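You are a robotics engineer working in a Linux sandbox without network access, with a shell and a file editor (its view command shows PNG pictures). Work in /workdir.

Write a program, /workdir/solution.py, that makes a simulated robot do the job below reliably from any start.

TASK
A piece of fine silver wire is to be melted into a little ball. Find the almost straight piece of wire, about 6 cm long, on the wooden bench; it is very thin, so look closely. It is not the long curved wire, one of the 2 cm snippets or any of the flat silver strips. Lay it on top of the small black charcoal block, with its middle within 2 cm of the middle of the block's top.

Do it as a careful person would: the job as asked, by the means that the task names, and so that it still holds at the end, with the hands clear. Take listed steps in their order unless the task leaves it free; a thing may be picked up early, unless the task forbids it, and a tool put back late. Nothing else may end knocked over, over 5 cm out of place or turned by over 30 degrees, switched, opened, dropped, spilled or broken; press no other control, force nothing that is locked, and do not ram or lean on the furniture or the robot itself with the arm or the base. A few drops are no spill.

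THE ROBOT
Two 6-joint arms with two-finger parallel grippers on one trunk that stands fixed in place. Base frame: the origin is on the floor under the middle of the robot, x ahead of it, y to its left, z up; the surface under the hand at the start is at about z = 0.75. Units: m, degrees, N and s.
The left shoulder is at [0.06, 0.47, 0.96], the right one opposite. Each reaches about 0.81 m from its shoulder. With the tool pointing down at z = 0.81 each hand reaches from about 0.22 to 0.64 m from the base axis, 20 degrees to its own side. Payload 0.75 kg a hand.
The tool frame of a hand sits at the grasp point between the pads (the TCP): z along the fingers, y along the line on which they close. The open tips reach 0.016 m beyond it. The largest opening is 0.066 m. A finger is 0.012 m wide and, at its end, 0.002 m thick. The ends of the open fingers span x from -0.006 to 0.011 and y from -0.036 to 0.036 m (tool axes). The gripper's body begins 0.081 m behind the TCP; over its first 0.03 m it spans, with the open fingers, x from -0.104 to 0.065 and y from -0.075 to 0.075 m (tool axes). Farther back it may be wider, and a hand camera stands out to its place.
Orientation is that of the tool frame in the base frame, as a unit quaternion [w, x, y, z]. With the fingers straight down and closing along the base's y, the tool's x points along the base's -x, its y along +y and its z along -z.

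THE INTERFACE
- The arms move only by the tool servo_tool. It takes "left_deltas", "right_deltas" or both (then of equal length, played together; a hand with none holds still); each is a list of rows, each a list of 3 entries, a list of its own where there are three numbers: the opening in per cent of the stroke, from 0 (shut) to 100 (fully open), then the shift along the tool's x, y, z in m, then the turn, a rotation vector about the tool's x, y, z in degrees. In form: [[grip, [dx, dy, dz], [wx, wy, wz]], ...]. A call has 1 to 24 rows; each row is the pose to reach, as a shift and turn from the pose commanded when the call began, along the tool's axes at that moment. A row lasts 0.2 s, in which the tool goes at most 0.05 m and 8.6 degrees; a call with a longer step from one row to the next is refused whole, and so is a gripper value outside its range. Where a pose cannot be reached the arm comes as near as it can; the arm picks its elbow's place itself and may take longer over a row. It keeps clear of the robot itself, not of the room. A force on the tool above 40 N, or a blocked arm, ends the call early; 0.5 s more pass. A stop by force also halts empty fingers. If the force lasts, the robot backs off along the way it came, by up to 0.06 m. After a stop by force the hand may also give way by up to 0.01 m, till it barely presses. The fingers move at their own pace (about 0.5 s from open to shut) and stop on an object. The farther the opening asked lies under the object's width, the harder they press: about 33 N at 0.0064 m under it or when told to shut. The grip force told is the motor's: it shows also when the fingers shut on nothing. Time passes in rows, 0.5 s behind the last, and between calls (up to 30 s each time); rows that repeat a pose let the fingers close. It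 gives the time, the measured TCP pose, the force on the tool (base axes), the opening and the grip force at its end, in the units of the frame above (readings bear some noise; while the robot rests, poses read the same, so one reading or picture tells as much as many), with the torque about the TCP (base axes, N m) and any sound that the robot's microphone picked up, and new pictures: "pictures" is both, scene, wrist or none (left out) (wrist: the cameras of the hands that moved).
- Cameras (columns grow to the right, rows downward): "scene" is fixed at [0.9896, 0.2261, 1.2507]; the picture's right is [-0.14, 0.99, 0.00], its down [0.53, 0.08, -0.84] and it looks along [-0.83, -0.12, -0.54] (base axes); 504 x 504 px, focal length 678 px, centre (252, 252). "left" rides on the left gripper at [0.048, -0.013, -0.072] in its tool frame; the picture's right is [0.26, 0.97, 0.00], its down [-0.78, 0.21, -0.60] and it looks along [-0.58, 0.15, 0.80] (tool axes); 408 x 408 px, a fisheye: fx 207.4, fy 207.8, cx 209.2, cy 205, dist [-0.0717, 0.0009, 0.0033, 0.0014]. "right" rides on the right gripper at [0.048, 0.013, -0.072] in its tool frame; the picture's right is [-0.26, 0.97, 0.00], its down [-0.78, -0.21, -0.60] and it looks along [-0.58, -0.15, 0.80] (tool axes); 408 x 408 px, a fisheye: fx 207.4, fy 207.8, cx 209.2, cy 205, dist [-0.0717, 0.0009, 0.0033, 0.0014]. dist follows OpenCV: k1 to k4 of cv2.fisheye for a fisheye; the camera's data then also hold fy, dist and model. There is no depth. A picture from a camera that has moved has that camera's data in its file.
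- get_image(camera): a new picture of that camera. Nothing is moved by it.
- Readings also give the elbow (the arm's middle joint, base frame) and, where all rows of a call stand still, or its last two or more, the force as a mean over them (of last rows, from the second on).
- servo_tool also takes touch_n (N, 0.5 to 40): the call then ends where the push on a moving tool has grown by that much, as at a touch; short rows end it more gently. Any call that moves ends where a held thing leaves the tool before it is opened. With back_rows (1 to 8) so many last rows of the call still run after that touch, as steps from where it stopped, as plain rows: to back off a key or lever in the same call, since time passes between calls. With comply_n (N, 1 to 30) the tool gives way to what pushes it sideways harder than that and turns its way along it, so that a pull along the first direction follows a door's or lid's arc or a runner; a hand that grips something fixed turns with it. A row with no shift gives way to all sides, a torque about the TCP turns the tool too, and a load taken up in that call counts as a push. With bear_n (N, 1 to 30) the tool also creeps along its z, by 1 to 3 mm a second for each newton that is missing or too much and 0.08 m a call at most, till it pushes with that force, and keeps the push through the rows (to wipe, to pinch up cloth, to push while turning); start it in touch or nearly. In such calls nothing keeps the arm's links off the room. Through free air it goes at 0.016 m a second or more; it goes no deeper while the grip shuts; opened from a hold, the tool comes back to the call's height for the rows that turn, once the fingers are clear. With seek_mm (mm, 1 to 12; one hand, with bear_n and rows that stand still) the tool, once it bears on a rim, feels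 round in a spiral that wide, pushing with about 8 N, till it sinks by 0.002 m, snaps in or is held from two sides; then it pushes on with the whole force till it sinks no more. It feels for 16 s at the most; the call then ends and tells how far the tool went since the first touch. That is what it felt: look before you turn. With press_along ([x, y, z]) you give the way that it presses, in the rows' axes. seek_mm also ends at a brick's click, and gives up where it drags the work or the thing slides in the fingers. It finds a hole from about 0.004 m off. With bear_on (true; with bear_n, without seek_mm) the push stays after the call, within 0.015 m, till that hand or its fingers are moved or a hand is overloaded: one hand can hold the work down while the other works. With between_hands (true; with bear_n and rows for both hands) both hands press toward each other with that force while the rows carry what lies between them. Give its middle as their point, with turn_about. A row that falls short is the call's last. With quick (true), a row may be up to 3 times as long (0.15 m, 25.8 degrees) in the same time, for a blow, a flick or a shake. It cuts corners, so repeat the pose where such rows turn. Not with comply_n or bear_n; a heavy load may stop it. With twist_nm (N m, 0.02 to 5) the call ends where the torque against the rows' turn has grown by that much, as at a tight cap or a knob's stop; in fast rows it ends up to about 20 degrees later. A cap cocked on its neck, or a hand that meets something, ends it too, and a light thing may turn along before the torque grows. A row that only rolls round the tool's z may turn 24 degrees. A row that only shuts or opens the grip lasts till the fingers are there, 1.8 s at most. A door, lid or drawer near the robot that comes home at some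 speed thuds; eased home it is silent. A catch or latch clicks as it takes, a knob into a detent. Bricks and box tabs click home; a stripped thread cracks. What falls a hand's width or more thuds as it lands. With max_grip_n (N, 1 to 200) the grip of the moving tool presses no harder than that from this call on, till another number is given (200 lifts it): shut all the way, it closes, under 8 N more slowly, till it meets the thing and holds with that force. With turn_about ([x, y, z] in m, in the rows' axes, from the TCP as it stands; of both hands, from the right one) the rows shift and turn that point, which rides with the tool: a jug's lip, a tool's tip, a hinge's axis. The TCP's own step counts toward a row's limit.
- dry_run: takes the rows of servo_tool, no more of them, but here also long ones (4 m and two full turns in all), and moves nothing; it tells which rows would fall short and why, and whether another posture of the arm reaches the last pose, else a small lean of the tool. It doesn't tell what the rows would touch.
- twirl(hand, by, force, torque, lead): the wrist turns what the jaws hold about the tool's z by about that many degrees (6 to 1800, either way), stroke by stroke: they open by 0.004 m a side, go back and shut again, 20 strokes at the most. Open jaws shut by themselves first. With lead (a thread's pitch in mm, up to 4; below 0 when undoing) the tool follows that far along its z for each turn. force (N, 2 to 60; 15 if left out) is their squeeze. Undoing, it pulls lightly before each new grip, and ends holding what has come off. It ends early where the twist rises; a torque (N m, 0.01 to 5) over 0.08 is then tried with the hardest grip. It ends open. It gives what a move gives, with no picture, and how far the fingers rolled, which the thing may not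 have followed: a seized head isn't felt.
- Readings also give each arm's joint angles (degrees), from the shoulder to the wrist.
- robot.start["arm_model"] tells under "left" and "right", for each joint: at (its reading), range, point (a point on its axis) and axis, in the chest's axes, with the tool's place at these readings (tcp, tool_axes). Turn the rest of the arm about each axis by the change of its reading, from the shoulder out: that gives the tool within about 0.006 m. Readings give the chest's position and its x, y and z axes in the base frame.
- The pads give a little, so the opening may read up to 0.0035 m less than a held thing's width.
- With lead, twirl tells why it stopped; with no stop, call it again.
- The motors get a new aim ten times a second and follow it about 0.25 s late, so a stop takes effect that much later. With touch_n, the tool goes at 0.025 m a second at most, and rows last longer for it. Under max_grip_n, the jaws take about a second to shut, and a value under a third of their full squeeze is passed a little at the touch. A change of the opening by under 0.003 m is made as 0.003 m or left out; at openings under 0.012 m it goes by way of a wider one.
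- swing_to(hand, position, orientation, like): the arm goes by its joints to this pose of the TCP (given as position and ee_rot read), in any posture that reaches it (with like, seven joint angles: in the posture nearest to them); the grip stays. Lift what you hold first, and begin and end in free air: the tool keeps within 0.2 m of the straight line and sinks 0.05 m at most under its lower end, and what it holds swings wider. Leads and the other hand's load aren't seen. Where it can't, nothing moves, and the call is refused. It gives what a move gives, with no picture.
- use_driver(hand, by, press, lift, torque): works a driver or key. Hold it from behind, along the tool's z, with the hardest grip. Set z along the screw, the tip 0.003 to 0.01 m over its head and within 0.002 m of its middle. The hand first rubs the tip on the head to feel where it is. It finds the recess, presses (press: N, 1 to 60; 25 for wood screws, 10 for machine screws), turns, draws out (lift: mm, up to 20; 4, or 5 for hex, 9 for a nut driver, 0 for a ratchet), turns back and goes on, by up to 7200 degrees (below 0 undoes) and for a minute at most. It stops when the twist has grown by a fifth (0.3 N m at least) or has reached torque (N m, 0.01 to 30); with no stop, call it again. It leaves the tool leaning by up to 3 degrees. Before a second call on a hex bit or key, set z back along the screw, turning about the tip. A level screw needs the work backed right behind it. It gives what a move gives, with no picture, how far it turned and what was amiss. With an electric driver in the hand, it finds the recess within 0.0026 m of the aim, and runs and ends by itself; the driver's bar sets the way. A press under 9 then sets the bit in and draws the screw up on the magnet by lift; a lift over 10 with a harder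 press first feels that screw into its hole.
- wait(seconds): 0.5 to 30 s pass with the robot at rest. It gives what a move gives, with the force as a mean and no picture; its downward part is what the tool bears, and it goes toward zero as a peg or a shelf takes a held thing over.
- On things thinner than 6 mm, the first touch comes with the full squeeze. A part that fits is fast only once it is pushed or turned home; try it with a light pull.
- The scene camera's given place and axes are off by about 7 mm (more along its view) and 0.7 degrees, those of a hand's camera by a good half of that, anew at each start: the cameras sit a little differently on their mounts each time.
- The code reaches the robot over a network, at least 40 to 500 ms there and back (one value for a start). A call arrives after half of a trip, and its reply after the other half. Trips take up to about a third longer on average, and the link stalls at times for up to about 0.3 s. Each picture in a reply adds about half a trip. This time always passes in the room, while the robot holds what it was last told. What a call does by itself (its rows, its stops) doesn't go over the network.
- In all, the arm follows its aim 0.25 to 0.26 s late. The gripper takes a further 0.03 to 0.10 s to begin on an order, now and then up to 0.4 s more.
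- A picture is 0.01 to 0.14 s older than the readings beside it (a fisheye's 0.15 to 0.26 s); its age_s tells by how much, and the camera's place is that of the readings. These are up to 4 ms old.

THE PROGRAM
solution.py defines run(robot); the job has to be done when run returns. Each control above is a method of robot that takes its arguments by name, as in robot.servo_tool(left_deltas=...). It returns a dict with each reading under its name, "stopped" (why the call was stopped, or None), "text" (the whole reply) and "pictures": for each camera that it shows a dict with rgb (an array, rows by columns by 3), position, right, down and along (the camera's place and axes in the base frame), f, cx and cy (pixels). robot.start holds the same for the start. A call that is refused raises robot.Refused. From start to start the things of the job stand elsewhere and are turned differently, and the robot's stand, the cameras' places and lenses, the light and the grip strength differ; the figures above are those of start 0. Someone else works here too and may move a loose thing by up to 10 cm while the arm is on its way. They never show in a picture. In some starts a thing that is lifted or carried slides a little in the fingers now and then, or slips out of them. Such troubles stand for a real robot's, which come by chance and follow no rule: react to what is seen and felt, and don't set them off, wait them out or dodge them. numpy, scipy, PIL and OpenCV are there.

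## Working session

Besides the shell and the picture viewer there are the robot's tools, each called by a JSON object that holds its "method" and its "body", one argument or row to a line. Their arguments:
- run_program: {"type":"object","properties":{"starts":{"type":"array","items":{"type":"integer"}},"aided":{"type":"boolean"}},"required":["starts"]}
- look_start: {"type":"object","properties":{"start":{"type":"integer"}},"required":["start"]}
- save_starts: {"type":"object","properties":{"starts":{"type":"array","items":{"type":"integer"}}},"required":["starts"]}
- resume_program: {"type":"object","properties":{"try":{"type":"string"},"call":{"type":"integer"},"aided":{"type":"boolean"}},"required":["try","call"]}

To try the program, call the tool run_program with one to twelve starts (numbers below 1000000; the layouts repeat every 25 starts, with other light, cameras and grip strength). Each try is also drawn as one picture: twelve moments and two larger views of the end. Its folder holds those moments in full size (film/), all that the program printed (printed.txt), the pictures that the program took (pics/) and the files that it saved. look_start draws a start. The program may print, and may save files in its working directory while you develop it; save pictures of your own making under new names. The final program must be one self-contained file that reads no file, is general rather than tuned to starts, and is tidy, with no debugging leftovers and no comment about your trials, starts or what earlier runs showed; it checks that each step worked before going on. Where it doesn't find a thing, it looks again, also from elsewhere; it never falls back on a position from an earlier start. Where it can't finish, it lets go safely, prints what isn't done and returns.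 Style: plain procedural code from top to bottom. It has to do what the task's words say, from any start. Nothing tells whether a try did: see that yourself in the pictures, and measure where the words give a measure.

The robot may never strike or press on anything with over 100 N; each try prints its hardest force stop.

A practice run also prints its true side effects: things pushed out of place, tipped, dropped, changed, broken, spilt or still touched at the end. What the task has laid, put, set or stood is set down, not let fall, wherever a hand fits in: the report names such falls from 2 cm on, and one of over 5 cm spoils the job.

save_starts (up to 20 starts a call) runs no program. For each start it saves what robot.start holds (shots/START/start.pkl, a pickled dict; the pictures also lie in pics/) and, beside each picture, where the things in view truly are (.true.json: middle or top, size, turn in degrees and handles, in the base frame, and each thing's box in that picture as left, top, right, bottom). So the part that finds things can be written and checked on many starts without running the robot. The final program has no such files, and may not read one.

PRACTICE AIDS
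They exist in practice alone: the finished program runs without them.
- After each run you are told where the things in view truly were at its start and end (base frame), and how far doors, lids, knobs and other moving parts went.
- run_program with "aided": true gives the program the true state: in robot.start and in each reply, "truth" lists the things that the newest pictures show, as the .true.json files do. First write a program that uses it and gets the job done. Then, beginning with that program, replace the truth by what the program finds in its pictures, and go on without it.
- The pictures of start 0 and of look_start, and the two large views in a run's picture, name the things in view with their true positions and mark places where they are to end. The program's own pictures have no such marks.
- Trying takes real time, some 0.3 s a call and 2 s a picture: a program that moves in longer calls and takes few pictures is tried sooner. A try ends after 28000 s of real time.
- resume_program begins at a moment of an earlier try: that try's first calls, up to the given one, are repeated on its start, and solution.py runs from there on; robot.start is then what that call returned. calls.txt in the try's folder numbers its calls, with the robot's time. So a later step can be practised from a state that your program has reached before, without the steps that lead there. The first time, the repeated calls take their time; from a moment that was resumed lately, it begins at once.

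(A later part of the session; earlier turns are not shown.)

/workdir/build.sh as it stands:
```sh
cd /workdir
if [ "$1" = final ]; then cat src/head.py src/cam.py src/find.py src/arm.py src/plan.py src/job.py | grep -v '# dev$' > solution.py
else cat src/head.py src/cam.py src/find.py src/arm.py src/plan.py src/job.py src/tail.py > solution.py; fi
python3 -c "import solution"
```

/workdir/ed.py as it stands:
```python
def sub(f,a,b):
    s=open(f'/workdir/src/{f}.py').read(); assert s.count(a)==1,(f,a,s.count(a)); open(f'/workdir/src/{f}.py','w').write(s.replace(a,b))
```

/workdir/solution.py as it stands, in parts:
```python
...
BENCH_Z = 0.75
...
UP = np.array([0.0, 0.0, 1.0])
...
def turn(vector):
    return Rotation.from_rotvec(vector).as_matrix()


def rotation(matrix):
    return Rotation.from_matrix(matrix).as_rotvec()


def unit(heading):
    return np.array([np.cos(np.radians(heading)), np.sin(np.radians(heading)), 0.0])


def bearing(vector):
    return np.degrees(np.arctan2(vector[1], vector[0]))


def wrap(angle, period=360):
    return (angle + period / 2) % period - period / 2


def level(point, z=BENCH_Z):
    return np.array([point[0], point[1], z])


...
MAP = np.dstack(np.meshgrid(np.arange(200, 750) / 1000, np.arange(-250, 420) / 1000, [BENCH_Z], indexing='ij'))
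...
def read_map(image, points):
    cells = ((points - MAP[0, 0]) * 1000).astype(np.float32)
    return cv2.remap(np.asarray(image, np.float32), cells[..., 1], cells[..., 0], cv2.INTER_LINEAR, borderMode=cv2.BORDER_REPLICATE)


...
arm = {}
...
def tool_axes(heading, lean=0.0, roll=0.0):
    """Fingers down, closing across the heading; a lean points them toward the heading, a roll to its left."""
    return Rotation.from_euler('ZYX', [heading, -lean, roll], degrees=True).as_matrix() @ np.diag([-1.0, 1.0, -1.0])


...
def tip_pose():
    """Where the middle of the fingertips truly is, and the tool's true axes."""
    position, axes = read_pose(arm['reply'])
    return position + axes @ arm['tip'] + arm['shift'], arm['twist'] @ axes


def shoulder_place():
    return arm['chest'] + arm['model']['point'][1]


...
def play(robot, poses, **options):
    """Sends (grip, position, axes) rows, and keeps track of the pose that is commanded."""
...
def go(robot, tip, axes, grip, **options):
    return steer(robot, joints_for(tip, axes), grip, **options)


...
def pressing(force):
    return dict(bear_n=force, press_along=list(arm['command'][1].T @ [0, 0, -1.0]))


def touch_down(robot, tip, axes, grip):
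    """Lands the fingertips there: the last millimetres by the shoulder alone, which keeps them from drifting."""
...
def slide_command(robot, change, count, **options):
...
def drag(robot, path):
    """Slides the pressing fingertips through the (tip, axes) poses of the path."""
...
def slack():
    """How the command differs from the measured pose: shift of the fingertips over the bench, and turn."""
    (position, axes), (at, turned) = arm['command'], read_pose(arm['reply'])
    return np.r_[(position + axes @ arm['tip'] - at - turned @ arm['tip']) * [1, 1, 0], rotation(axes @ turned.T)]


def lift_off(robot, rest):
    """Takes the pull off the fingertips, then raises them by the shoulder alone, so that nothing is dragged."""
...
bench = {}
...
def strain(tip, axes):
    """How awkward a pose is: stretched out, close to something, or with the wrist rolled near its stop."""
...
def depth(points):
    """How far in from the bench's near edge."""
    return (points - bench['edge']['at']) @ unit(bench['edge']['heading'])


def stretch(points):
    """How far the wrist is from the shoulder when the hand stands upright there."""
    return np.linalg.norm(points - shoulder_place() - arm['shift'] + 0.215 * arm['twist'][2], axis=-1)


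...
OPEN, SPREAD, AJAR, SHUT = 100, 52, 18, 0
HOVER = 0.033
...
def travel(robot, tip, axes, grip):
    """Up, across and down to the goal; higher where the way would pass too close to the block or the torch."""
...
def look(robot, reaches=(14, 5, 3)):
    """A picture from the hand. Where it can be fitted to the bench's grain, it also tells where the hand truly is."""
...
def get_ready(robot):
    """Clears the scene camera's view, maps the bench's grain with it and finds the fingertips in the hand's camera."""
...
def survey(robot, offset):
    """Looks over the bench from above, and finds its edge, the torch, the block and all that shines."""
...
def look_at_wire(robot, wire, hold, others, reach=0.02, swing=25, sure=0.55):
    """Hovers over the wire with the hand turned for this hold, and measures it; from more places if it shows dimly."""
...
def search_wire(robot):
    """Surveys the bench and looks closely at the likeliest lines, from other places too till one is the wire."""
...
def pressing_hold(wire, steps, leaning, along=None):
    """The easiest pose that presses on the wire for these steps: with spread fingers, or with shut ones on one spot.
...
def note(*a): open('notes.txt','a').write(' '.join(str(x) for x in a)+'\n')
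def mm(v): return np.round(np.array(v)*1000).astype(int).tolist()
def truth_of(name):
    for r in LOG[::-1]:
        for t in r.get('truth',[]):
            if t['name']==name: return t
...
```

```bash
cd /workdir; for s in 58 32 8 2; do echo == $s; grep -E 'GX|STOP|tips' runs/053_start$s/notes.txt | sed 's/, /,/g' | cut -c1-190; done
```

```text
== 58
tips [-0.8  4.2 13.5] 1.5
GX span True [1,0] 33.9 turn -27 0.25  err [0,-6] [lv-0.2 pt-0.4 z1.8 > lv-0.1 pt-0.5 z1.7] [lv0.3 pt-1.0 z2.2 > lv0.2 pt-0.8 z2.3]
GX span True [1,1] 34.0 turn -26 -0.11  err [-3,2] [lv-0.5 pt-0.0 z2.0 > lv-0.5 pt-0.1 z1.8] [lv0.1 pt-0.7 z1.8 > lv0.1 pt-0.5 z1.5]
GX 7 True [0,0] 5.5 turn -27 0.51  err [-1,1] [lv-0.2 pt0.1 z1.3 > lv-0.2 pt0.3 z1.4] [lv0.9 pt-0.1 z1.6 > lv0.8 pt0.2 z1.5]
GX 7 True [0,0] 5.9 turn 28 0.41  err [-4,-2] [lv0.2 pt-0.2 z1.6 > lv0.3 pt-0.0 z1.3] [lv-0.9 pt0.4 z1.3 > lv-0.7 pt0.3 z1.4]
GX 4 True [0,0] 2.0 turn -28 -1.49 flip err [132,365] [lv-0.2 pt-0.4 z1.8 > lv-0.1 pt-0.4 z1.8] [lv0.8 pt0.2 z1.4 > lv0.8 pt0.4 z1.1]
GX lost
== 32
tips [ 4.1  0.5 13.9] 0.3
GX span True [0,0] 33.9 turn -28 0.14  err [2,-6] [lv0.1 pt-0.5 z2.1 > lv0.2 pt-0.5 z2.3] [lv-0.1 pt0.5 z1.9 > lv-0.1 pt0.5 z2.4]
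GX span True [1,1] 33.9 turn -27 -0.25 flip err [0,-4] [lv-0.3 pt-0.3 z1.8 > lv-0.3 pt-0.4 z2.1] [lv-0.1 pt0.8 z0.8 > lv-0.1 pt0.8 z1.4]
GX 7 True [0,1] 5.3 turn -27 0.36  err [1,0] [lv0.1 pt-0.2 z0.7 > lv0.2 pt-0.1 z1.1] [lv-0.8 pt0.5 z0.8 > lv-0.9 pt0.3 z1.3]
GX 7 True [1,0] 5.3 turn -28 0.42  err [-4,-2] [lv-0.1 pt-0.2 z0.9 > lv0.0 pt-0.2 z1.1] [lv-0.2 pt-0.0 z0.9 > lv-0.4 pt-0.0 z1.2]
GX 4 True [0,1] 1.8 turn 28 0.14 flip err [-1,-2] [lv0.3 pt-0.1 z1.9 > lv0.4 pt0.0 z1.8] [lv0.2 pt0.9 z0.9 > lv0.3 pt0.8 z1.5]
GX 4 True [0,0] 2.7 turn 27 0.55  err [-2,0] [lv-0.1 pt-0.4 z1.4 > lv0.1 pt-0.4 z1.0] [lv-0.0 pt1.0 z1.2 > lv0.3 pt0.9 z1.6]
GX span True [0,1] 33.8 turn -27 0.04  err [0,-7] [lv-0.1 pt0.0 z1.5 > lv-0.0 pt0.1 z2.1] [lv0.1 pt0.5 z1.1 > lv0.1 pt0.5 z2.1]
GX span True [1,0] 34.0 turn -28 0.35  err [-2,-4] [lv0.2 pt-0.2 z1.6 > lv0.2 pt-0.2 z2.2] [lv-0.1 pt0.8 z1.8 > lv-0.2 pt0.7 z2.3]
GX 7 True [-2,-1] 5.0 turn 27 0.44  err [-3,0] [lv-0.4 pt0.2 z1.0 > lv-0.4 pt0.0 z1.2] [lv0.6 pt0.5 z0.9 > lv0.9 pt0.5 z1.4]
GX 7 True [1,1] 4.3 turn -29 0.59  err [-3,0] [lv0.0 pt-0.4 z1.4 > lv0.3 pt-0.4 z1.4] [lv-0.7 pt0.1 z1.6 > lv-0.8 pt0.0 z1.5]
GX 4 True [0,1] 3.2 turn 27 0.64  err [-3,0] [lv0.2 pt-0.3 z1.4 > lv0.2 pt-0.5 z1.3] [lv0.3 pt0.8 z1.2 > lv0.5 pt0.7 z1.5]
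GX 4 True [1,1] 3.2 turn -27 0.77 flip err [-1,-4] [lv0.6 pt-0.3 z1.5 > lv0.8 pt-0.2 z1.4] [lv-0.5 pt0.3 z1.3 > lv-0.6 pt0.2 z1.2]
== 8
tips [ 2.3  0.8 22.2] 1.2
GX span True [1,0] 33.8 turn -28 0.56  err [0,2] [lv-0.4 pt0.3 z2.2 > lv-0.3 pt0.1 z2.1] [lv0.1 pt-0.8 z2.1 > lv0.2 pt-0.8 z2.1]
GX span True [2,2] 34.3 turn 28 0.45  err [1,4] [lv0.0 pt-0.3 z2.1 > lv0.2 pt-0.4 z2.0] [lv0.2 pt1.1 z1.7 > lv0.1 pt0.9 z1.9]
GX 7 True [0,0] 5.2 turn -27 0.76 flip err [-6,-4] [lv0.0 pt-0.0 z1.3 > lv0.2 pt0.1 z1.1] [lv0.8 pt-0.0 z1.6 > lv0.9 pt0.0 z1.1]
GX 7 True [-1,1] 5.7 turn 28 0.39  err [-3,0] [lv0.3 pt-0.0 z1.3 > lv0.5 pt-0.0 z1.4] [lv-0.9 pt0.5 z1.0 > lv-0.8 pt0.6 z1.2]
GX 4 True [2,1] 3.6 turn -27 0.07  err [-3,-6] [lv0.1 pt-0.5 z1.9 > lv0.2 pt-0.5 z1.6] [lv0.4 pt0.1 z1.8 > lv0.3 pt0.2 z1.3]
GX 4 True [2,3] 2.6 turn 27 0.33 flip err [-2,9] [lv0.4 pt-0.4 z1.8 > lv0.4 pt-0.3 z1.4] [lv-0.8 pt-0.1 z1.6 > lv-0.8 pt0.1 z1.5]
GX span True [1,0] 34.1 turn -28 0.04  err [0,-5] [lv-0.3 pt-0.5 z2.2 > lv-0.3 pt-0.7 z1.7] [lv0.1 pt-0.8 z2.1 > lv0.2 pt-0.9 z1.9]
GX span True [2,1] 34.3 turn -27 0.04  err [-3,5] [lv-0.2 pt-0.2 z2.1 > lv-0.1 pt-0.4 z1.9] [lv0.3 pt-0.3 z2.0 > lv0.4 pt-0.3 z1.8]
STOPPED 166 stopped in row 6 (left hand): the force on the tool passed its limit a
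GX 7 True [1,0] 3.4 turn -16 0.61 flip err [2,-3] [lv0.1 pt-0.2 z1.7 > lv0.2 pt-0.1 z1.2] [lv-0.1 pt-0.0 z1.8 > lv-0.0 pt-0.1 z1.0]
GX 7 True [0,2] 5.5 turn 28 0.32  err [-1,2] [lv0.2 pt-0.2 z2.2 > lv0.3 pt-0.1 z1.9] [lv-1.7 pt0.0 z1.6 > lv-1.6 pt0.2 z1.5]
STOPPED 200 stopped in row 4 (left hand): the held thing left the tool; the comman
GX 4 True [0,0] 1.8 turn -22 0.80  err [0,-3] [lv-0.1 pt-0.3 z1.7 > lv-0.0 pt-0.3 z1.7] [lv0.9 pt0.4 z1.7 > lv0.9 pt0.4 z1.5]
GX 4 True [1,3] 3.4 turn 28 0.00  err [-2,-1] [lv0.6 pt-0.4 z1.9 > lv0.7 pt-0.3 z1.7] [lv-0.9 pt0.4 z1.8 > lv-0.8 pt0.6 z1.9]
== 2
tips [ 1.3  1.2 21.1] 0.1
GX span True [0,-1] 33.9 turn -27 0.51  err [1,-4] [lv-0.2 pt0.1 z1.1 > lv-0.3 pt0.4 z1.3] [lv2.4 pt-0.1 z1.5 > lv2.0 pt0.1 z1.7]
GX span True [0,1] 33.9 turn 28 1.10  err [-2,-1] [lv-0.3 pt-0.1 z1.5 > lv-0.5 pt0.2 z1.2] [lv-2.1 pt1.0 z1.6 > lv-2.1 pt1.4 z1.5]
GX 7 True [0,1] 5.4 turn -28 0.32  err [-2,1] [lv0.4 pt-0.1 z0.1 > lv0.1 pt-0.1 z0.5] [lv0.5 pt2.2 z0.2 > lv0.2 pt2.1 z0.6]
GX 7 True [0,1] 5.1 turn -28 0.63  err [-2,-1] [lv-0.1 pt-0.0 z0.5 > lv-0.5 pt0.0 z0.4] [lv0.9 pt2.5 z0.5 > lv0.4 pt2.1 z0.6]
GX 4 True [-1,1] 2.2 turn 28 0.92  err [-6,0] [lv-0.1 pt-0.1 z0.4 > lv-0.4 pt-0.1 z0.4] [lv-0.8 pt-2.1 z0.3 > lv-0.9 pt-1.8 z0.4]
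GX 4 True [1,0] 2.6 turn -27 0.84 flip err [2,-1] [lv0.1 pt-0.1 z0.8 > lv-0.3 pt0.0 z0.8] [lv0.6 pt2.3 z0.8 > lv0.2 pt1.9 z0.8]
GX span True [-1,1] 33.6 turn -27 0.47  err [1,-4] [lv-0.4 pt0.0 z0.9 > lv-0.5 pt-0.2 z1.0] [lv-2.2 pt0.3 z1.4 > lv-2.0 pt-0.3 z1.8]
GX span True [-1,0] 33.9 turn -28 0.68  err [0,-3] [lv0.1 pt0.0 z0.9 > lv0.1 pt-0.4 z1.1] [lv-2.4 pt-0.0 z1.2 > lv-2.3 pt-0.3 z1.7]
GX 7 True [0,2] 4.2 turn 27 0.61  err [0,1] [lv0.1 pt-0.0 z0.0 > lv-0.1 pt-0.2 z0.3] [lv-0.3 pt-2.1 z0.2 > lv-0.2 pt-1.8 z0.7]
GX 7 True [0,0] 3.8 turn 27 0.61 flip err [4,-6] [lv0.1 pt-0.1 z0.1 > lv-0.1 pt-0.1 z0.3] [lv-0.8 pt-1.9 z0.3 > lv-0.9 pt-1.8 z0.5]
GX 4 True [1,0] 2.6 turn -27 0.72  err [3,1] [lv-0.2 pt-0.1 z0.4 > lv-0.5 pt-0.1 z0.5] [lv0.4 pt2.1 z0.1 > lv0.1 pt1.9 z0.4]
GX 4 True [0,1] 2.6 turn 28 0.75  err [2,-2] [lv0.2 pt-0.1 z0.1 > lv0.0 pt-0.2 z0.3] [lv-1.2 pt-2.1 z0.3 > lv-1.2 pt-2.0 z0.3]
```

```bash
cd /workdir; python3 - <<'E'
from ed import sub
sub('arm',"""        change = ahead + 0.6 * behind + wanted - lead
""","""        change = ahead + 0.6 * behind + wanted - lead
        change[3:] = arm['twist'].T @ change[3:]
""")
E
cat > src/exp_cage.py <<'E'

def H(t): return t['yaw']+(23.5 if t['tilt']<90 else -23.5)
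def slop(gap): return np.degrees(np.arctan2(gap,0.012)-np.arcsin(0.001/np.hypot(gap,0.012)))
def real_run(robot):
    global PRESS
    get_ready(robot)
    wire=search_wire(robot); home=wire['at']+[0.004,0,0]; h0=wire['heading']
    M=[('turn',10),('turn',10),('turn',18),('turn',18),('side',10),('side',10),('edge',52),('edge',52),('span',20),('span',20)]
    for k,(mode,G) in enumerate(M+M[:8]):
        PRESS=G if mode=='span' else 4
        def mk(wire):
            d=30*(-1 if wrap(wire['heading']-h0+12,180)>0 else 1); n=unit(wire['heading']+90); way=np.sign((home-wire['at'])@n)*n
            if mode in('span','edge'):
                hold=pressing_hold(wire,[],False)
                if mode=='edge': hold['tip']=hold['tip']-0.0095*way
            else:
                pre=np.sign(d)*25*(G==18)
                c=[tool_axes(wire['heading']+a+pre) for a in (0,180)]
                hold=dict(tip=wire['at']+0.001*UP,axes=min(c,key=lambda A:strain(wire['at'],A)+0.2*np.linalg.norm(rotation(A@tip_pose()[1].T))),grip=G,steps=[],pre=pre)
            return dict(hold,d=d,way=way)
        hold=mk(wire)
        wire=look_at_wire(robot,wire,dict(hold,steps=[]),bench['things'],0.025,45)
        if wire['score']<0.3: note('GX lost'); return
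        hold=mk(wire)
        if np.linalg.norm(rotation(hold['axes'] @ tip_pose()[1].T))>0.5: wire=look_at_wire(robot,wire,dict(hold,steps=[]),bench['things']); hold=mk(wire)
        t0=truth_of('short silver wire'); w0=wire
        go(robot,hold['tip']+0.01*UP,hold['axes'],hold['grip'],hold=2)
        landed=touch_down(robot,hold['tip'],hold['axes'],hold['grip'])
        rest,(tip,axes)=slack(),tip_pose(); gap=arm['reply']['left_finger_gap']; d=hold['d']
        off=mm([(tip - hold['tip']) @ unit(wire['heading']), (tip - hold['tip']) @ unit(wire['heading'] + 90)])
        lag=0; back=0
        if mode=='turn': lag=np.sign(d)*slop(gap)-hold['pre']
        if mode=='side': back=gap/2-0.0005+(hold['tip']-tip)@hold['way']
        if mode=='edge': back=0.003+(hold['tip']-tip)@hold['way']
        if mode in('turn','span'): path=[(tip,turn(np.radians((d+lag)*s)*UP)@hold['axes']) for s in (.25,.5,.75,1)]
        else: path=[(tip+hold['way']*(0.013+back)*s,hold['axes']) for s in (.33,.66,1)]
        ok=drag(robot,path)
        end,turned=tip_pose(); spin=np.degrees(rotation(turned@axes.T)[2])
        lift_off(robot,rest); t1=truth_of('short silver wire')
        mv=np.array(t1['centre'])-t0['centre']; e=mv-(end-tip-back*hold['way'])
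        note('GX',mode,G,'' if landed and ok else 'FAIL',off,'gap %.1f z %.1f %.1f'%(gap*1000,tip[2]*1000-750,end[2]*1000-750),'lv %.1f pt %.1f'%tuple(np.degrees(turned[2,1::-1])),'turn %d got %d'%(spin-lag,wrap(H(t1)-H(t0),180)),'FLIP' if (t0['tilt']<90)!=(t1['tilt']<90) else '','err',mm([e@unit(wire['heading']),e@hold['way']]),'s%d'%(wire['side']*np.sign(hold['way']@unit(wire['heading']+90))))
        wire=dict(wire,heading=w0['heading']+wrap(H(t1)-H(t0),180),at=level(w0['at']+mv))
E
sh build.sh; cat src/exp_cage.py >> solution.py; python3 -c "import solution"
```

```text
(no output)
```

{"method": "run_program", "body": {
  "starts": [58,83,8,108],
  "aided": true
}}

```text
start 58: the program ran to its end; ended at 261 s after 154 calls; force stops 0; side effects: wire short is still touched; picture: runs/054_start58/film.png
truly, at the start (base frame, m): short silver wire middle [0.518, 0.154, 0.75], turned -90.0 degrees; charcoal block middle [0.606, 0.094, 0.76], turned -169.0 degrees; third hand jaw middle [0.58, 0.339, 0.826], turned to -0.0 degrees (shut 0.0, open 10.0); third hand arm middle [0.59, 0.301, 0.818], turned to 0.0 degrees (shut -25.0, open 50.0); soldering block middle [0.409, 0.456, 0.786], turned -69.0 degrees; third hand swivel middle [0.61, 0.271, 0.818], turned to 0.0 degrees (shut -80.0, open 80.0); brass tweezers arm middle [0.439, 0.227, 0.755], turned to -0.0 degrees (shut 0.0, open 4.0); soldering board middle [0.451, 0.465, 0.771], turned -90.0 degrees; brass tweezers middle [0.44, 0.221, 0.755], turned 46.0 degrees; short silver offcut middle [0.394, 0.228, 0.75], turned -90.0 degrees; long silver offcut middle [0.38, 0.231, 0.75], turned -90.0 degrees; third long silver wire bend middle [0.394, 0.0, 0.75], turned to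 -0.0 degrees (shut 0.0, open 80.0); wire rack middle [0.443, 0.476, 0.757], turned -90.0 degrees; third hand stand middle [0.611, 0.272, 0.781], turned -90.0 degrees; silver star plate middle [0.487, 0.176, 0.75], turned -90.0 degrees; soldering pick middle [0.434, 0.177, 0.754], turned 43.0 degrees
truly, at the end (base frame, m): short silver wire middle [0.514, 0.153, 0.865], turned -92.0 degrees; charcoal block middle [0.606, 0.094, 0.76], turned -169.0 degrees; silver star plate middle [0.487, 0.176, 0.75], turned -90.0 degrees; silver star plate middle [0.464, 0.143, 0.75], turned -90.0 degrees; silver star plate middle [0.47, 0.115, 0.75], turned -90.0 degrees; soldering pick middle [0.434, 0.177, 0.754], turned 43.0 degrees; thin silver offcut middle [0.447, 0.086, 0.75], turned -90.0 degrees; brass tweezers middle [0.44, 0.221, 0.755], turned 46.0 degrees; brass tweezers arm middle [0.439, 0.227, 0.755], turned to -0.0 degrees (shut 0.0, open 4.0); short silver offcut middle [0.394, 0.228, 0.75], turned -90.0 degrees; fourth silver bezel strip bend middle [0.358, 0.141, 0.752], turned to 0.0 degrees (shut 0.0, open 80.0); long silver offcut middle [0.38, 0.231, 0.75], turned -90.0 degrees; third hand stand middle [0.611, 0.272, 0.781], turned -90.0 degrees; third silver bezel strip bend middle [0.352, 0.154, 0.751], turned to 0.0 degrees (shut 0.0, open 80.0); third hand arm middle [0.59, 0.301, 0.818], turned to 0.0 degrees (shut -25.0, open 50.0); second silver bezel strip bend middle [0.345, 0.17, 0.75], turned to 0.0 degrees (shut 0.0, open 80.0)
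truly, parts that move: third hand jaw turns from 0 (shut) to 10 (open) degrees: -0 at the start, -0 to -0 on the way, -0 at the end; third hand arm turns from -25 (shut) to 50 (open) degrees: 0 at the start, 0 to 0 on the way, 0 at the end; third hand swivel turns from -80 (shut) to 80 (open) degrees: 0 at the start, 0 to 0 on the way, 0 at the end; brass tweezers arm turns from 0 (shut) to 4 (open) degrees: -0 at the start, -0 to -0 on the way, -0 at the end; third long silver wire bend turns from 0 (shut) to 80 (open) degrees: -0 at the start, -0 to -0 on the way, -0 at the end; torch igniter button slides from 0 (shut) to 5 (open) mm: -0 at the start, -0 to -0 on the way, -0 at the end; fourth silver bezel strip bend turns from 0 (shut) to 80 (open) degrees: 0 at the start, 0 to 0 on the way, 0 at the end; torch gas knob turns from 0 (shut) to 120 (open) degrees: 0 at the start, 0 to 0 on the way, 0 at the end

start 83: the program ran to its end; ended at 133 s after 63 calls; force stops 0; side effects: wire short on the floor; wire short was dropped, not set down; picture: runs/054_start83/film.png
truly, at the start (base frame, m): short silver wire middle [0.518, 0.154, 0.75], turned -90.0 degrees; charcoal block middle [0.606, 0.094, 0.76], turned -169.0 degrees; brass tweezers arm middle [0.439, 0.227, 0.755], turned to -0.0 degrees (shut 0.0, open 4.0); brass tweezers middle [0.44, 0.221, 0.755], turned 46.0 degrees; third hand jaw middle [0.58, 0.339, 0.826], turned to -0.0 degrees (shut 0.0, open 10.0); short silver offcut middle [0.394, 0.228, 0.75], turned -90.0 degrees; third hand arm middle [0.59, 0.301, 0.818], turned to 0.0 degrees (shut -25.0, open 50.0); long silver offcut middle [0.38, 0.231, 0.75], turned -90.0 degrees; torch igniter button middle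 [0.585, -0.075, 0.897], slid to -0.0 (shut 0.0, open 0.005); soldering pick middle [0.434, 0.177, 0.754], turned 43.0 degrees; third hand swivel middle [0.61, 0.271, 0.818], turned to 0.0 degrees (shut -80.0, open 80.0); torch gas knob middle [0.585, -0.1, 0.875], turned to 0.0 degrees (shut 0.0, open 120.0); silver bezel strip middle [0.328, 0.204, 0.751], turned -90.0 degrees; silver star plate middle [0.487, 0.176, 0.75], turned -90.0 degrees; first silver bezel strip bend middle [0.336, 0.186, 0.75], turned to 0.0 degrees (shut 0.0, open 80.0); second silver bezel strip bend middle [0.345, 0.17, 0.75], turned to 0.0 degrees (shut 0.0, open 80.0)
truly, at the end (base frame, m): charcoal block middle [0.606, 0.094, 0.76], turned -169.0 degrees; red stone middle [0.475, 0.114, 0.752], turned -60.0 degrees; silver star plate middle [0.47, 0.115, 0.75], turned -90.0 degrees; silver star plate middle [0.487, 0.176, 0.75], turned -90.0 degrees; purple stone middle [0.466, 0.142, 0.752], turned -90.0 degrees; silver star plate middle [0.464, 0.143, 0.75], turned -90.0 degrees; thin silver offcut middle [0.447, 0.086, 0.75], turned -90.0 degrees; soldering pick middle [0.434, 0.177, 0.754], turned 43.0 degrees; first long silver wire bend middle [0.417, 0.064, 0.75], turned to -0.0 degrees (shut 0.0, open 80.0); long silver wire middle [0.403, 0.096, 0.75], turned -90.0 degrees; brass tweezers middle [0.44, 0.221, 0.755], turned 46.0 degrees; brass tweezers arm middle [0.439, 0.227, 0.755], turned to -0.0 degrees (shut 0.0, open 4.0); third hand swivel middle [0.61, 0.271, 0.818], turned to 0.0 degrees (shut -80.0, open 80.0); third hand stand middle [0.611, 0.272, 0.781], turned -90.0 degrees; lilac case lid middle [0.728, 0.096, 0.822], turned to -0.0 degrees (shut 0.0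, open 105.0); third hand arm middle [0.59, 0.301, 0.818], turned to 0.0 degrees (shut -25.0, open 50.0)
truly, parts that move: brass tweezers arm turns from 0 (shut) to 4 (open) degrees: -0 at the start, -0 to -0 on the way, -0 at the end; third hand jaw turns from 0 (shut) to 10 (open) degrees: -0 at the start, -0 to -0 on the way, -0 at the end; third hand arm turns from -25 (shut) to 50 (open) degrees: 0 at the start, 0 to 0 on the way, 0 at the end; torch igniter button slides from 0 (shut) to 5 (open) mm: -0 at the start, -0 to -0 on the way, -0 at the end; third hand swivel turns from -80 (shut) to 80 (open) degrees: 0 at the start, 0 to 0 on the way, 0 at the end; torch gas knob turns from 0 (shut) to 120 (open) degrees: 0 at the start, 0 to 0 on the way, 0 at the end; first silver bezel strip bend turns from 0 (shut) to 80 (open) degrees: 0 at the start, 0 to 0 on the way, 0 at the end; second silver bezel strip bend turns from 0 (shut) to 80 (open) degrees: 0 at the start, 0 to 0 on the way, 0 at the end

start 8: the program ran to its end; ended at 488 s after 288 calls; force stops 0; side effects: none; picture: runs/054_start8/film.png
truly, at the start (base frame, m): short silver wire middle [0.518, 0.155, 0.75], turned -90.0 degrees; charcoal block middle [0.606, 0.094, 0.76], turned -169.0 degrees; torch igniter button middle [0.585, -0.075, 0.897], slid to -0.0 (shut 0.0, open 0.005); torch gas knob middle [0.585, -0.1, 0.875], turned to 0.0 degrees (shut 0.0, open 120.0); butane blowtorch middle [0.585, -0.059, 0.821], turned -90.0 degrees; thin silver offcut middle [0.447, 0.086, 0.75], turned -90.0 degrees; long silver offcut middle [0.38, 0.231, 0.75], turned -90.0 degrees; short silver offcut middle [0.394, 0.228, 0.75], turned -90.0 degrees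; silver bezel strip middle [0.328, 0.204, 0.751], turned -90.0 degrees; brass tweezers arm middle [0.439, 0.227, 0.755], turned to -0.0 degrees (shut 0.0, open 4.0); brass tweezers middle [0.44, 0.221, 0.755], turned 46.0 degrees; first silver bezel strip bend middle [0.336, 0.186, 0.75], turned to 0.0 degrees (shut 0.0, open 80.0); narrow silver ring middle [0.515, -0.18, 0.756], turned -90.0 degrees; second silver bezel strip bend middle [0.345, 0.17, 0.75], turned to 0.0 degrees (shut 0.0, open 80.0); fourth silver bezel strip bend middle [0.358, 0.141, 0.752], turned to 0.0 degrees (shut 0.0, open 80.0); soldering pick middle [0.434, 0.177, 0.754], turned 43.0 degrees
truly, at the end (base frame, m): short silver wire middle [0.522, 0.18, 0.75], turned 88.0 degrees; charcoal block middle [0.606, 0.094, 0.76], turned -169.0 degrees; pink stone middle [0.488, 0.175, 0.752], turned -88.0 degrees; silver star plate middle [0.485, 0.176, 0.75], turned -89.0 degrees; opal stone middle [0.468, 0.148, 0.751], turned -90.0 degrees; silver star plate middle [0.464, 0.144, 0.75], turned -90.0 degrees; purple stone middle [0.466, 0.143, 0.752], turned -90.0 degrees; opal stone middle [0.468, 0.137, 0.751], turned -90.0 degrees; red stone middle [0.475, 0.114, 0.752], turned -60.0 degrees; silver star plate middle [0.47, 0.115, 0.75], turned -90.0 degrees; brass tweezers arm middle [0.439, 0.227, 0.755], turned to -0.0 degrees (shut 0.0, open 4.0); brass tweezers middle [0.44, 0.221, 0.755], turned 46.0 degrees; soldering pick middle [0.434, 0.177, 0.754], turned 43.0 degrees; third hand stand middle [0.61, 0.272, 0.781], turned -90.0 degrees; thin silver offcut middle [0.447, 0.086, 0.75], turned -90.0 degrees; third hand swivel middle [0.61, 0.271, 0.818], turned to 0.0 degrees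 (shut -80.0, open 80.0)
truly, parts that move: torch igniter button slides from 0 (shut) to 5 (open) mm: -0 at the start, -0 to -0 on the way, -0 at the end; torch gas knob turns from 0 (shut) to 120 (open) degrees: 0 at the start, 0 to 0 on the way, 0 at the end; brass tweezers arm turns from 0 (shut) to 4 (open) degrees: -0 at the start, -0 to -0 on the way, -0 at the end; first silver bezel strip bend turns from 0 (shut) to 80 (open) degrees: 0 at the start, 0 to 0 on the way, 0 at the end; second silver bezel strip bend turns from 0 (shut) to 80 (open) degrees: 0 at the start, 0 to 0 on the way, 0 at the end; fourth silver bezel strip bend turns from 0 (shut) to 80 (open) degrees: 0 at the start, 0 to 0 on the way, 0 at the end; third silver bezel strip bend turns from 0 (shut) to 80 (open) degrees: 0 at the start, 0 to 0 on the way, 0 at the end; third hand jaw turns from 0 (shut) to 10 (open) degrees: -0 at the start, -0 to -0 on the way, -0 at the end

start 108: the program ran to its end; ended at 324 s after 197 calls; force stops 0; side effects: wire short on the floor; wire short was dropped, not set down; picture: runs/054_start108/film.png
truly, at the start (base frame, m): short silver wire middle [0.518, 0.155, 0.75], turned -90.0 degrees; charcoal block middle [0.606, 0.094, 0.76], turned -169.0 degrees; third hand jaw middle [0.58, 0.339, 0.826], turned to -0.0 degrees (shut 0.0, open 10.0); third hand arm middle [0.59, 0.301, 0.818], turned to 0.0 degrees (shut -25.0, open 50.0); third hand swivel middle [0.61, 0.271, 0.818], turned to 0.0 degrees (shut -80.0, open 80.0); brass tweezers arm middle [0.439, 0.227, 0.755], turned to -0.0 degrees (shut 0.0, open 4.0); soldering block middle [0.408, 0.456, 0.786], turned -69.0 degrees; soldering board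 middle [0.451, 0.465, 0.771], turned -90.0 degrees; third hand stand middle [0.61, 0.272, 0.781], turned -90.0 degrees; brass tweezers middle [0.44, 0.221, 0.755], turned 46.0 degrees; short silver offcut middle [0.394, 0.228, 0.75], turned -90.0 degrees; long silver offcut middle [0.38, 0.231, 0.75], turned -90.0 degrees; silver star plate middle [0.486, 0.176, 0.75], turned -90.0 degrees; wire rack middle [0.443, 0.477, 0.757], turned -90.0 degrees; third long silver wire bend middle [0.394, 0.0, 0.75], turned to -0.0 degrees (shut 0.0, open 80.0); torch igniter button middle [0.585, -0.075, 0.897], slid to -0.0 (shut 0.0, open 0.005)
truly, at the end (base frame, m): charcoal block middle [0.606, 0.094, 0.76], turned -169.0 degrees; pink stone middle [0.486, 0.174, 0.752], turned -91.0 degrees; silver star plate middle [0.484, 0.176, 0.75], turned -90.0 degrees; silver star plate middle [0.464, 0.144, 0.75], turned -90.0 degrees; silver star plate middle [0.47, 0.115, 0.75], turned -90.0 degrees; soldering pick middle [0.434, 0.177, 0.754], turned 43.0 degrees; thin silver offcut middle [0.447, 0.086, 0.75], turned -90.0 degrees; brass tweezers middle [0.44, 0.221, 0.755], turned 46.0 degrees; brass tweezers arm middle [0.439, 0.227, 0.755], turned to -0.0 degrees (shut 0.0, open 4.0); third hand swivel middle [0.61, 0.271, 0.818], turned to 0.0 degrees (shut -80.0, open 80.0); short silver offcut middle [0.394, 0.228, 0.75], turned -90.0 degrees; third hand stand middle [0.61, 0.272, 0.781], turned -90.0 degrees; third hand arm middle [0.59, 0.301, 0.818], turned to 0.0 degrees (shut -25.0, open 50.0); long silver offcut middle [0.38, 0.231, 0.75], turned -90.0 degrees; third silver bezel strip bend middle [0.352, 0.154, 0.751], turned to 0.0 degrees (shut 0.0, open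 80.0); second silver bezel strip bend middle [0.345, 0.17, 0.75], turned to 0.0 degrees (shut 0.0, open 80.0)
truly, parts that move: third hand jaw turns from 0 (shut) to 10 (open) degrees: -0 at the start, -0 to -0 on the way, -0 at the end; third hand arm turns from -25 (shut) to 50 (open) degrees: 0 at the start, 0 to 0 on the way, 0 at the end; third hand swivel turns from -80 (shut) to 80 (open) degrees: 0 at the start, 0 to 0 on the way, 0 at the end; brass tweezers arm turns from 0 (shut) to 4 (open) degrees: -0 at the start, -0 to -0 on the way, -0 at the end; third long silver wire bend turns from 0 (shut) to 80 (open) degrees: -0 at the start, -0 to -0 on the way, -0 at the end; torch igniter button slides from 0 (shut) to 5 (open) mm: -0 at the start, -0 to -0 on the way, -0 at the end; second long silver wire bend turns from 0 (shut) to 80 (open) degrees: -0 at the start, -0 to -0 on the way, -0 at the end; first long silver wire bend turns from 0 (shut) to 80 (open) degrees: -0 at the start, -0 to -0 on the way, -0 at the end
```

```bash
cd /workdir; for s in 58 83 8 108; do echo == $s; grep -E 'GX|STOP|Stuck' runs/054_start$s/notes.txt | sed -e 's/, /,/g' -e 's/GX //' | cut -c1-110; done
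```

```text
== 58
turn 10  [0,1] gap 5.6 z 1.7 1.9 lv 0.0 pt 0.8 turn -30 got -12  err [1,3] s1
turn 10  [0,0] gap 5.6 z 1.7 2.5 lv -0.2 pt -0.3 turn 29 got 8  err [0,-5] s1
turn 18  [-1,1] gap 11.6 z 1.3 1.4 lv -0.1 pt 0.3 turn -31 got -31  err [1,3] s1
turn 18  [-1,1] gap 11.8 z 1.4 1.3 lv -0.2 pt -0.7 turn 28 got 29  err [-3,-2] s1
side 10  [0,1] gap 6.0 z 1.5 1.6 lv -0.5 pt 0.4 turn 0 got 1  err [3,-1] s1
side 10  [0,2] gap 6.0 z 1.5 1.7 lv -0.1 pt 0.4 turn 0 got 1  err [3,2] s-1
edge 52  [1,1] gap 34.1 z 1.7 1.7 lv -0.6 pt -0.3 turn 0 got 2  err [1,-1] s1
edge 52  [1,-1] gap 33.8 z 1.1 1.2 lv 0.2 pt -0.1 turn 0 got 0  err [1,-7] s-1
lost
== 83
turn 10  [0,-1] gap 6.1 z -1.5 -1.3 lv 0.1 pt 0.4 turn -29 got -68  err [47,3] s1
lost
== 8
turn 10  [0,-1] gap 6.5 z 1.7 1.4 lv 0.1 pt 0.5 turn -31 got -29  err [3,1] s1
turn 10  [0,1] gap 5.5 z 1.3 1.5 lv -0.2 pt -0.2 turn 29 got 30 FLIP err [2,-7] s1
turn 18  [0,1] gap 11.7 z 1.4 1.4 lv -0.2 pt 0.3 turn -30 got -29  err [-1,4] s-1
turn 18  [0,1] gap 12.0 z 1.9 1.5 lv -0.8 pt -0.1 turn 29 got 31  err [1,1] s-1
side 10  [1,2] gap 7.3 z 1.6 1.8 lv -0.0 pt 0.2 turn 0 got -1  err [-1,1] s-1
side 10  [1,0] gap 7.0 z 1.3 1.3 lv 0.2 pt 0.1 turn 0 got -1  err [2,0] s1
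edge 52  [3,1] gap 34.3 z 1.7 1.2 lv 0.4 pt 0.0 turn 0 got -10  err [6,-3] s-1
edge 52  [0,-1] gap 34.1 z 1.4 1.3 lv 0.1 pt 0.2 turn 0 got 82 FLIP err [-10,-21] s-1
span 20  [2,-2] gap 33.8 z 1.8 1.8 lv -0.9 pt -0.2 turn -30 got 6  err [4,-1] s1
span 20  [2,-1] gap 34.6 z 2.0 1.5 lv 0.2 pt 1.0 turn 29 got 2  err [0,0] s1
turn 10  [-1,0] gap 6.0 z 1.4 1.2 lv 0.0 pt 0.5 turn 30 got 30  err [1,-1] s1
turn 10  [1,-1] gap 7.3 z 1.2 0.9 lv 0.1 pt 0.7 turn 30 got 35  err [1,-2] s1
turn 18 FAIL [-1,-1] gap 11.7 z 1.2 1.5 lv 0.4 pt -0.1 turn 18 got 20  err [0,5] s-1
turn 18  [0,0] gap 11.4 z 1.5 1.8 lv 0.1 pt -0.3 turn -29 got -32  err [0,5] s-1
side 10  [0,-2] gap 5.7 z 1.5 1.4 lv 0.3 pt -0.1 turn 0 got 0  err [1,-4] s1
side 10  [1,0] gap 6.5 z 1.3 1.4 lv 0.0 pt 0.2 turn 0 got 0  err [-1,3] s-1
edge 52  [-1,0] gap 33.8 z 1.8 1.7 lv -0.0 pt -0.0 turn 0 got -8  err [0,7] s1
edge 52  [0,-2] gap 33.8 z 1.6 1.4 lv 0.1 pt 0.6 turn 0 got 1  err [-1,1] s-1
== 108
turn 10  [0,-1] gap 6.3 z 1.1 1.2 lv 0.0 pt 0.9 turn -30 got -23  err [-4,-14] s1
turn 10  [1,1] gap 5.9 z 0.8 0.7 lv -0.2 pt -0.7 turn 30 got 34  err [-1,1] s1
turn 18  [2,2] gap 12.3 z 0.9 0.7 lv -0.2 pt 0.5 turn -30 got -32  err [3,3] s1
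turn 18  [0,2] gap 12.3 z 0.7 0.7 lv -0.6 pt -0.1 turn 29 got 33  err [-2,2] s1
side 10  [0,1] gap 5.9 z 0.8 1.0 lv -0.1 pt 0.7 turn 1 got 0  err [3,0] s1
side 10  [0,1] gap 5.6 z 0.9 0.7 lv 0.4 pt 0.1 turn 1 got 0  err [2,1] s-1
edge 52  [0,0] gap 34.3 z 0.7 0.8 lv 0.3 pt -0.0 turn 0 got 0  err [3,1] s1
edge 52  [0,0] gap 34.3 z 0.7 0.5 lv 0.2 pt 0.1 turn 0 got 1  err [1,2] s-1
span 20  [2,1] gap 35.7 z 1.3 1.4 lv 0.2 pt -0.5 turn -29 got -26  err [1,-3] s-1
span 20  [2,1] gap 35.0 z 1.3 1.3 lv -1.0 pt 0.1 turn 30 got 27  err [2,-2] s1
turn 10  [0,0] gap 6.6 z 0.7 1.1 lv 0.7 pt 0.6 turn -29 got -68  err [-5,-4] s-1
lost
```

```bash
cd /workdir; cat src/exp_span.py | cut -c1-200 | sed -n 5,20p; for r in $(grep -l GX runs/04*/notes.txt runs/05[0-2]*/notes.txt); do echo == $r; grep GX $r | sed 's/, /,/g' | cut -c1-100; done
```

```text
    wire=search_wire(robot)
    home=level([bench['edge']['at'][0]+0.062,wire['at'][1]-0.01])
    for k in range(18):
        SPREAD=(52,64,74)[k%3]; SPAN=SPREAD*0.00033
        hold=pressing_hold(wire,False)
        wire=look_at_wire(robot,wire,hold,bench['things'],0.025,40)
        if wire['score']<0.3: note('GX lost'); return
        d=30*(-1 if wrap(wire['heading']+45,180)>0 else 1)
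        hold=pressing_hold(wire,False,turning=d)
        if np.linalg.norm(rotation(hold['axes'] @ tip_pose()[1].T))>0.5: wire=look_at_wire(robot,wire,hold,bench['things']); hold=pressing_hold(wire,False,turning=d)
        m=home-wire['at']; m*=min(1,0.015/np.linalg.norm(m))
        hold['steps']=[np.r_[(wire['at']+m*s)[:2],wire['heading']+d*s] for s in (.25,.5,.75,1)]
        t0=truth_of('short silver wire'); w0=wire
        wire=slide(robot,wire,hold); t1=truth_of('short silver wire')
        H=lambda t:t['yaw']+(23.5 if t['tilt']<90 else -23.5)
        note('GX',SPREAD,d,'%.2f'%(wrap(H(t1)-H(t0),180)/(wire['heading']-w0['heading']+1e-6)),'flip' if (t0['tilt']<90)!=(t1['tilt']<90) else '',mm(np.linalg.norm((np.array(t1['centre'])-t0['centre']
== runs/043_start26/notes.txt
GX (0,20,8) True skew -11 out 14 miss [0,0,-9] 0.2 F 18.4 0.0 ([25,-1,9],1) ([25,-1,10],0) ([23,0,10
GX   released [0,2,9] 0
GX (0.8,200,8) True skew -10 out 21 miss [-1,1,-9] 0.1 F 26.4 0.0 ([21,-1,10],13) ([21,0,11],14) ([1
GX   released [-1,-6,9] 180
GX (0,200,8) True skew 0 out 13 miss [0,1,-7] 0.2 F 26.1 0.0 ([29,-3,9],161) ([28,-4,9],161) ([29,-3
GX   released [-3,5,6] 0
GX (0,3,8) True skew -7 out 17 miss [1,1,-9] 0.1 F 6.7 0.0 ([24,0,10],1) ([23,-1,11],3) ([23,-1,11],
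GX   released [1,-1,10] 0
GX (0.5,200,8) True skew 0 out 13 miss [1,-1,-8] 0.0 F 26.2 0.0 ([27,0,8],4) ([27,0,9],19) ([26,-1,9
GX   released [0,2,8] 0
GX (0,10,8) True skew -5 out 17 miss [-1,0,-8] 0.1 F 30.8 0.0 ([25,-1,8],23) ([25,-1,8],22) ([23,-1,
GX   released [20,0,7] 0
GX (0,200,4) True skew -14 out 16 miss [0,-1,-4] 0.0 F 31.1 0.0 ([24,0,4],21) ([25,0,5],21) ([23,0,4
GX   released [-2,-7,4] 180
GX (0,6,8) True skew 0 out 14 miss [0,0,-9] 0.1 F 0.1 0.0001 ([27,-3,9],0) ([27,-4,-1],83) ([22,-4,-
GX   released [22,-5,9] 180
GX lost
== runs/043_start27/notes.txt
GX (0.5,200,8) True skew -1 out 17 miss [2,0,-7] 0.8 F 23.6 0.0 ([22,0,11],21) ([23,-1,11],22) ([22,
GX   released [1,-4,9] 180
GX (0,10,8) True skew -2 out 20 miss [0,1,-9] 0.7 F 5.4 0.0 ([19,-2,11],163) ([20,-2,12],164) ([20,-
GX   released [0,0,9] 180
GX (0,200,4) True skew 3 out 24 miss [0,1,-5] 0.2 F 25.0 0.0 ([17,0,4],100) ([18,1,4],93) ([19,0,4],
GX   released [0,1,5] 180
GX (0,6,8) True skew 2 out 15 miss [1,-1,-8] 0.1 F 0.4 0.0007 ([25,-2,8],86) ([26,-3,8],88) ([26,-3,
GX   released [-1,1,9] 180
GX (0.1,200,8) True skew 0 out 22 miss [0,1,-9] 0.0 F 19.7 0.0 ([18,1,13],26) ([19,1,13],25) ([19,1,
GX   released [-1,0,9] 0
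GX (0,200,12) True skew 2 out 15 miss [-1,-1,-12] 0.1 F 20.6 0.0 ([27,-1,13],7) ([27,-1,13],8) ([27,
GX   released [0,-6,12] 180
GX (0,20,8) True skew -2 out 17 miss [1,-1,-7] 0.2 F 10.8 0.0 ([22,-2,12],158) ([23,-2,11],159) ([23
GX   released [0,4,8] 0
GX (0.8,200,8) True skew -1 out 20 miss [0,0,-7] 0.0 F 25.8 0.0 ([21,0,9],20) ([21,-1,9],20) ([21,0,
GX   released [0,-4,7] 180
GX (0,200,8) True skew 2 out 18 miss [1,-1,-6] 0.0 F 24.9 0.0 ([23,-3,7],176) ([23,-3,6],175) ([22,-
GX   released [-1,-1,6] 180
GX lost
== runs/043_start28/notes.txt
GX lost
== runs/043_start32/notes.txt
GX (0,200,4) True skew 0 out 14 miss [1,1,-2] 0.0 F 21.8 0.0 ([25,18,2],0) ([26,17,-8],0) ([-41,17,-
GX   released [18,3,2] 0
GX (0,6,8) True skew 9 out 13 miss [0,-1,-8] 0.0 F 10.6 0.0 ([27,2,8],3) ([28,2,8],5) ([28,3,5],21) 
GX   released [0,1,8] 0
GX (0.1,200,8) True skew 14 out 16 miss [0,0,-6] 0.1 F 27.0 0.0 ([25,3,7],23) ([25,4,7],23) ([26,3,6
GX   released [0,1,5] 0
GX (0,200,12) True skew 14 out 14 miss [0,-2,-10] 0.0 F 0.1 0.0032 ([29,2,16],36) ([29,2,17],22) ([3
GX   released [1,-1,16] 0
GX (0,20,8) True skew 11 out 13 miss [0,-1,-9] 0.0 F 1.5 0.0006 ([28,2,12],23) ([28,3,12],23) ([29,3
GX   released [5,-7,10] 180
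GX (0.8,200,8) True skew 5 out 15 miss [1,0,-9] 0.0 F 26.2 0.0 ([24,1,12],160) ([25,2,12],160) ([25,
GX   released [0,3,10] 0
GX (0,200,8) True skew 1 out 17 miss [-1,-1,-9] 0.0 F 26.0 0.0 ([24,1,10],158) ([24,1,10],158) ([25,
GX   released [1,8,9] 180
GX (0,3,8) True skew 1 out 14 miss [0,-1,-5] 0.0 F 1.1 0.0004 ([27,3,6],3) ([28,2,6],3) ([29,3,5],3)
GX   released [2,-1,5] 0
GX (0.5,200,8) True skew 5 out 14 miss [0,-2,-5] 0.0 F 26.1 0.0 ([27,3,10],20) ([26,3,9],19) ([27,4,
GX   released [1,-2,5] 0
GX (0,10,8) True skew 8 out 14 miss [0,0,-8] 0.1 F 1.6 0.0004 ([27,2,10],1) ([27,3,10],1) ([28,3,9],
GX   released [1,-1,9] 0
== runs/044_start1/notes.txt
GX 52 30 0.98  2
GX 64 -30 0.83  3
GX 74 30 0.92  4
GX 52 -30 0.99  2
GX 64 30 0.71  4
GX 74 -30 1.00  5
GX 52 30 0.74  4
GX 64 30 0.81  2
GX 74 -30 0.93  2
GX 52 30 0.67  4
GX 64 -30 0.92  1
GX 74 30 0.88  3
GX 52 -30 1.00  4
GX 64 30 0.74  4
GX 74 -30 0.99  3
GX 52 30 0.63  4
GX 64 30 0.79  2
GX 74 -30 0.98  4
== runs/044_start2/notes.txt
GX 52 30 0.89  1
GX 64 -30 0.96  3
GX 74 30 0.93  3
GX 52 -30 0.92  1
GX 64 30 0.77  3
GX 74 30 0.96  2
GX 52 -30 0.98  1
GX 64 30 0.91  3
GX 74 -30 0.97  0
GX 52 30 0.91  2
GX 64 -30 0.89  1
GX 74 30 0.32  0
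GX 52 -30 0.87  1
GX 64 30 0.92  3
GX 74 -30 0.99  2
GX 52 30 0.98  3
GX 64 -30 0.87  3
GX 74 30 0.79  3
== runs/044_start28/notes.txt
GX 52 30 0.94  1
GX 64 -30 0.99  2
GX 74 30 0.93  1
GX 52 -30 0.97  0
GX 64 30 0.91  2
GX 74 -30 0.97  2
GX 52 30 0.93  1
GX 64 30 0.99  2
GX 74 -30 0.99  2
GX 52 30 0.90  1
GX 64 -30 0.98  1
GX 74 30 0.92  1
GX 52 -30 0.89  2
GX 64 30 0.87  2
GX 74 -30 0.89  1
GX 52 30 0.98  1
GX 64 -30 0.96  2
GX 74 30 0.78  3
== runs/044_start32/notes.txt
GX 52 30 0.27  10
GX 64 30 0.68  4
GX 74 -30 0.77  2
GX 52 30 0.10  6
GX 64 30 0.13  9
GX 74 30 0.62  5
GX 52 -30 -0.47 flip 9
GX 64 -30 0.30  4
GX 74 -30 0.13  6
GX 52 -30 0.17  10
GX 64 -30 0.23  11
GX 74 30 -1.10  1934
GX lost
== runs/050_start32/notes.txt
GX tilt 0 press 6 turn 18 0.11  err tool xy [-6,1]
GX tilt 1.5 press 6 turn 18 0.12 flip err tool xy [4,2]
GX tilt -1.5 press 6 turn 18 0.05  err tool xy [-6,0]
GX tilt 0 press 14 turn 18 0.17  err tool xy [-4,2]
GX tilt 0 press 2 turn 18 0.22  err tool xy [-3,2]
GX tilt 3 press 6 turn 18 0.22  err tool xy [3,3]
GX tilt -3 press 6 turn 18 -1.30 flip err tool xy [1,3]
GX tilt 0 press 6 turn 18 0.40  err tool xy [0,4]
GX tilt 1.5 press 6 turn 18 0.11  err tool xy [3,1]
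GX tilt -1.5 press 6 turn 18 0.27  err tool xy [-6,4]
GX tilt 0 press 14 turn 18 0.45  err tool xy [-1,4]
GX tilt 0 press 2 turn 18 0.22  err tool xy [-3,4]
GX tilt 0 press 22 turn 18 0.78  err tool xy [1,3]
GX tilt 0 press 22 turn -18 0.44  err tool xy [-3,2]
```

```bash
cd /workdir; cat > src/exp_level.py <<'E'

def real_run(robot):
    get_ready(robot)
    survey(robot,np.zeros(3))
    free=ndimage.distance_transform_edt((bench['things']<0.5)&(depth(MAP)>0))/1000
    score=np.minimum(free,0.045)-0.05*np.abs(stretch(MAP)-0.5)
    spot=MAP[np.unravel_index(score.argmax(),score.shape)]
    note('GX spot',mm(spot),mm(free.max()),mm(read_map(free,spot[None,None])))
    b=bearing(spot-shoulder_place())
    for h in (b-135,b-45,b+45,b+135):
        A=tool_axes(h)
        travel(robot,spot+HOVER*UP,A,OPEN); look(robot)
        go(robot,spot+HOVER*UP,A,OPEN,hold=2); look(robot)
        touch_down(robot,spot+0.002*UP,tool_axes(h,0,2),OPEN); rest=slack(); out=[]; Z=[]
        for k in range(6):
            if k:
                tip,axes=tip_pose()
                slide_command(robot,np.r_[0,0,0,arm['twist'].T@unit(h)*np.radians(4.5)*(-1)**k],3,**pressing(PRESS))
                play(robot,[(OPEN,)+arm['command']]*4,**pressing(PRESS))
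            tip,axes=tip_pose(); lv=np.degrees(np.arcsin(axes[2,1])); z=(tip[2]-BENCH_Z-0.034*abs(axes[2,1]))*1000
            Z.append(z*np.sign(lv)); out.append('%.1f/%.1f:%.2f'%(lv,np.degrees(axes[2,0]),z))
        note('GX h%d'%h,*out,'eps %.2f %.2f %.2f'%tuple((Z[i]+Z[i+1])/1.19 for i in (0,2,4)))
        lift_off(robot,rest)
E
sh build.sh; cat src/exp_level.py >> solution.py; python3 -c "import solution"
```

```text
(no output)
```

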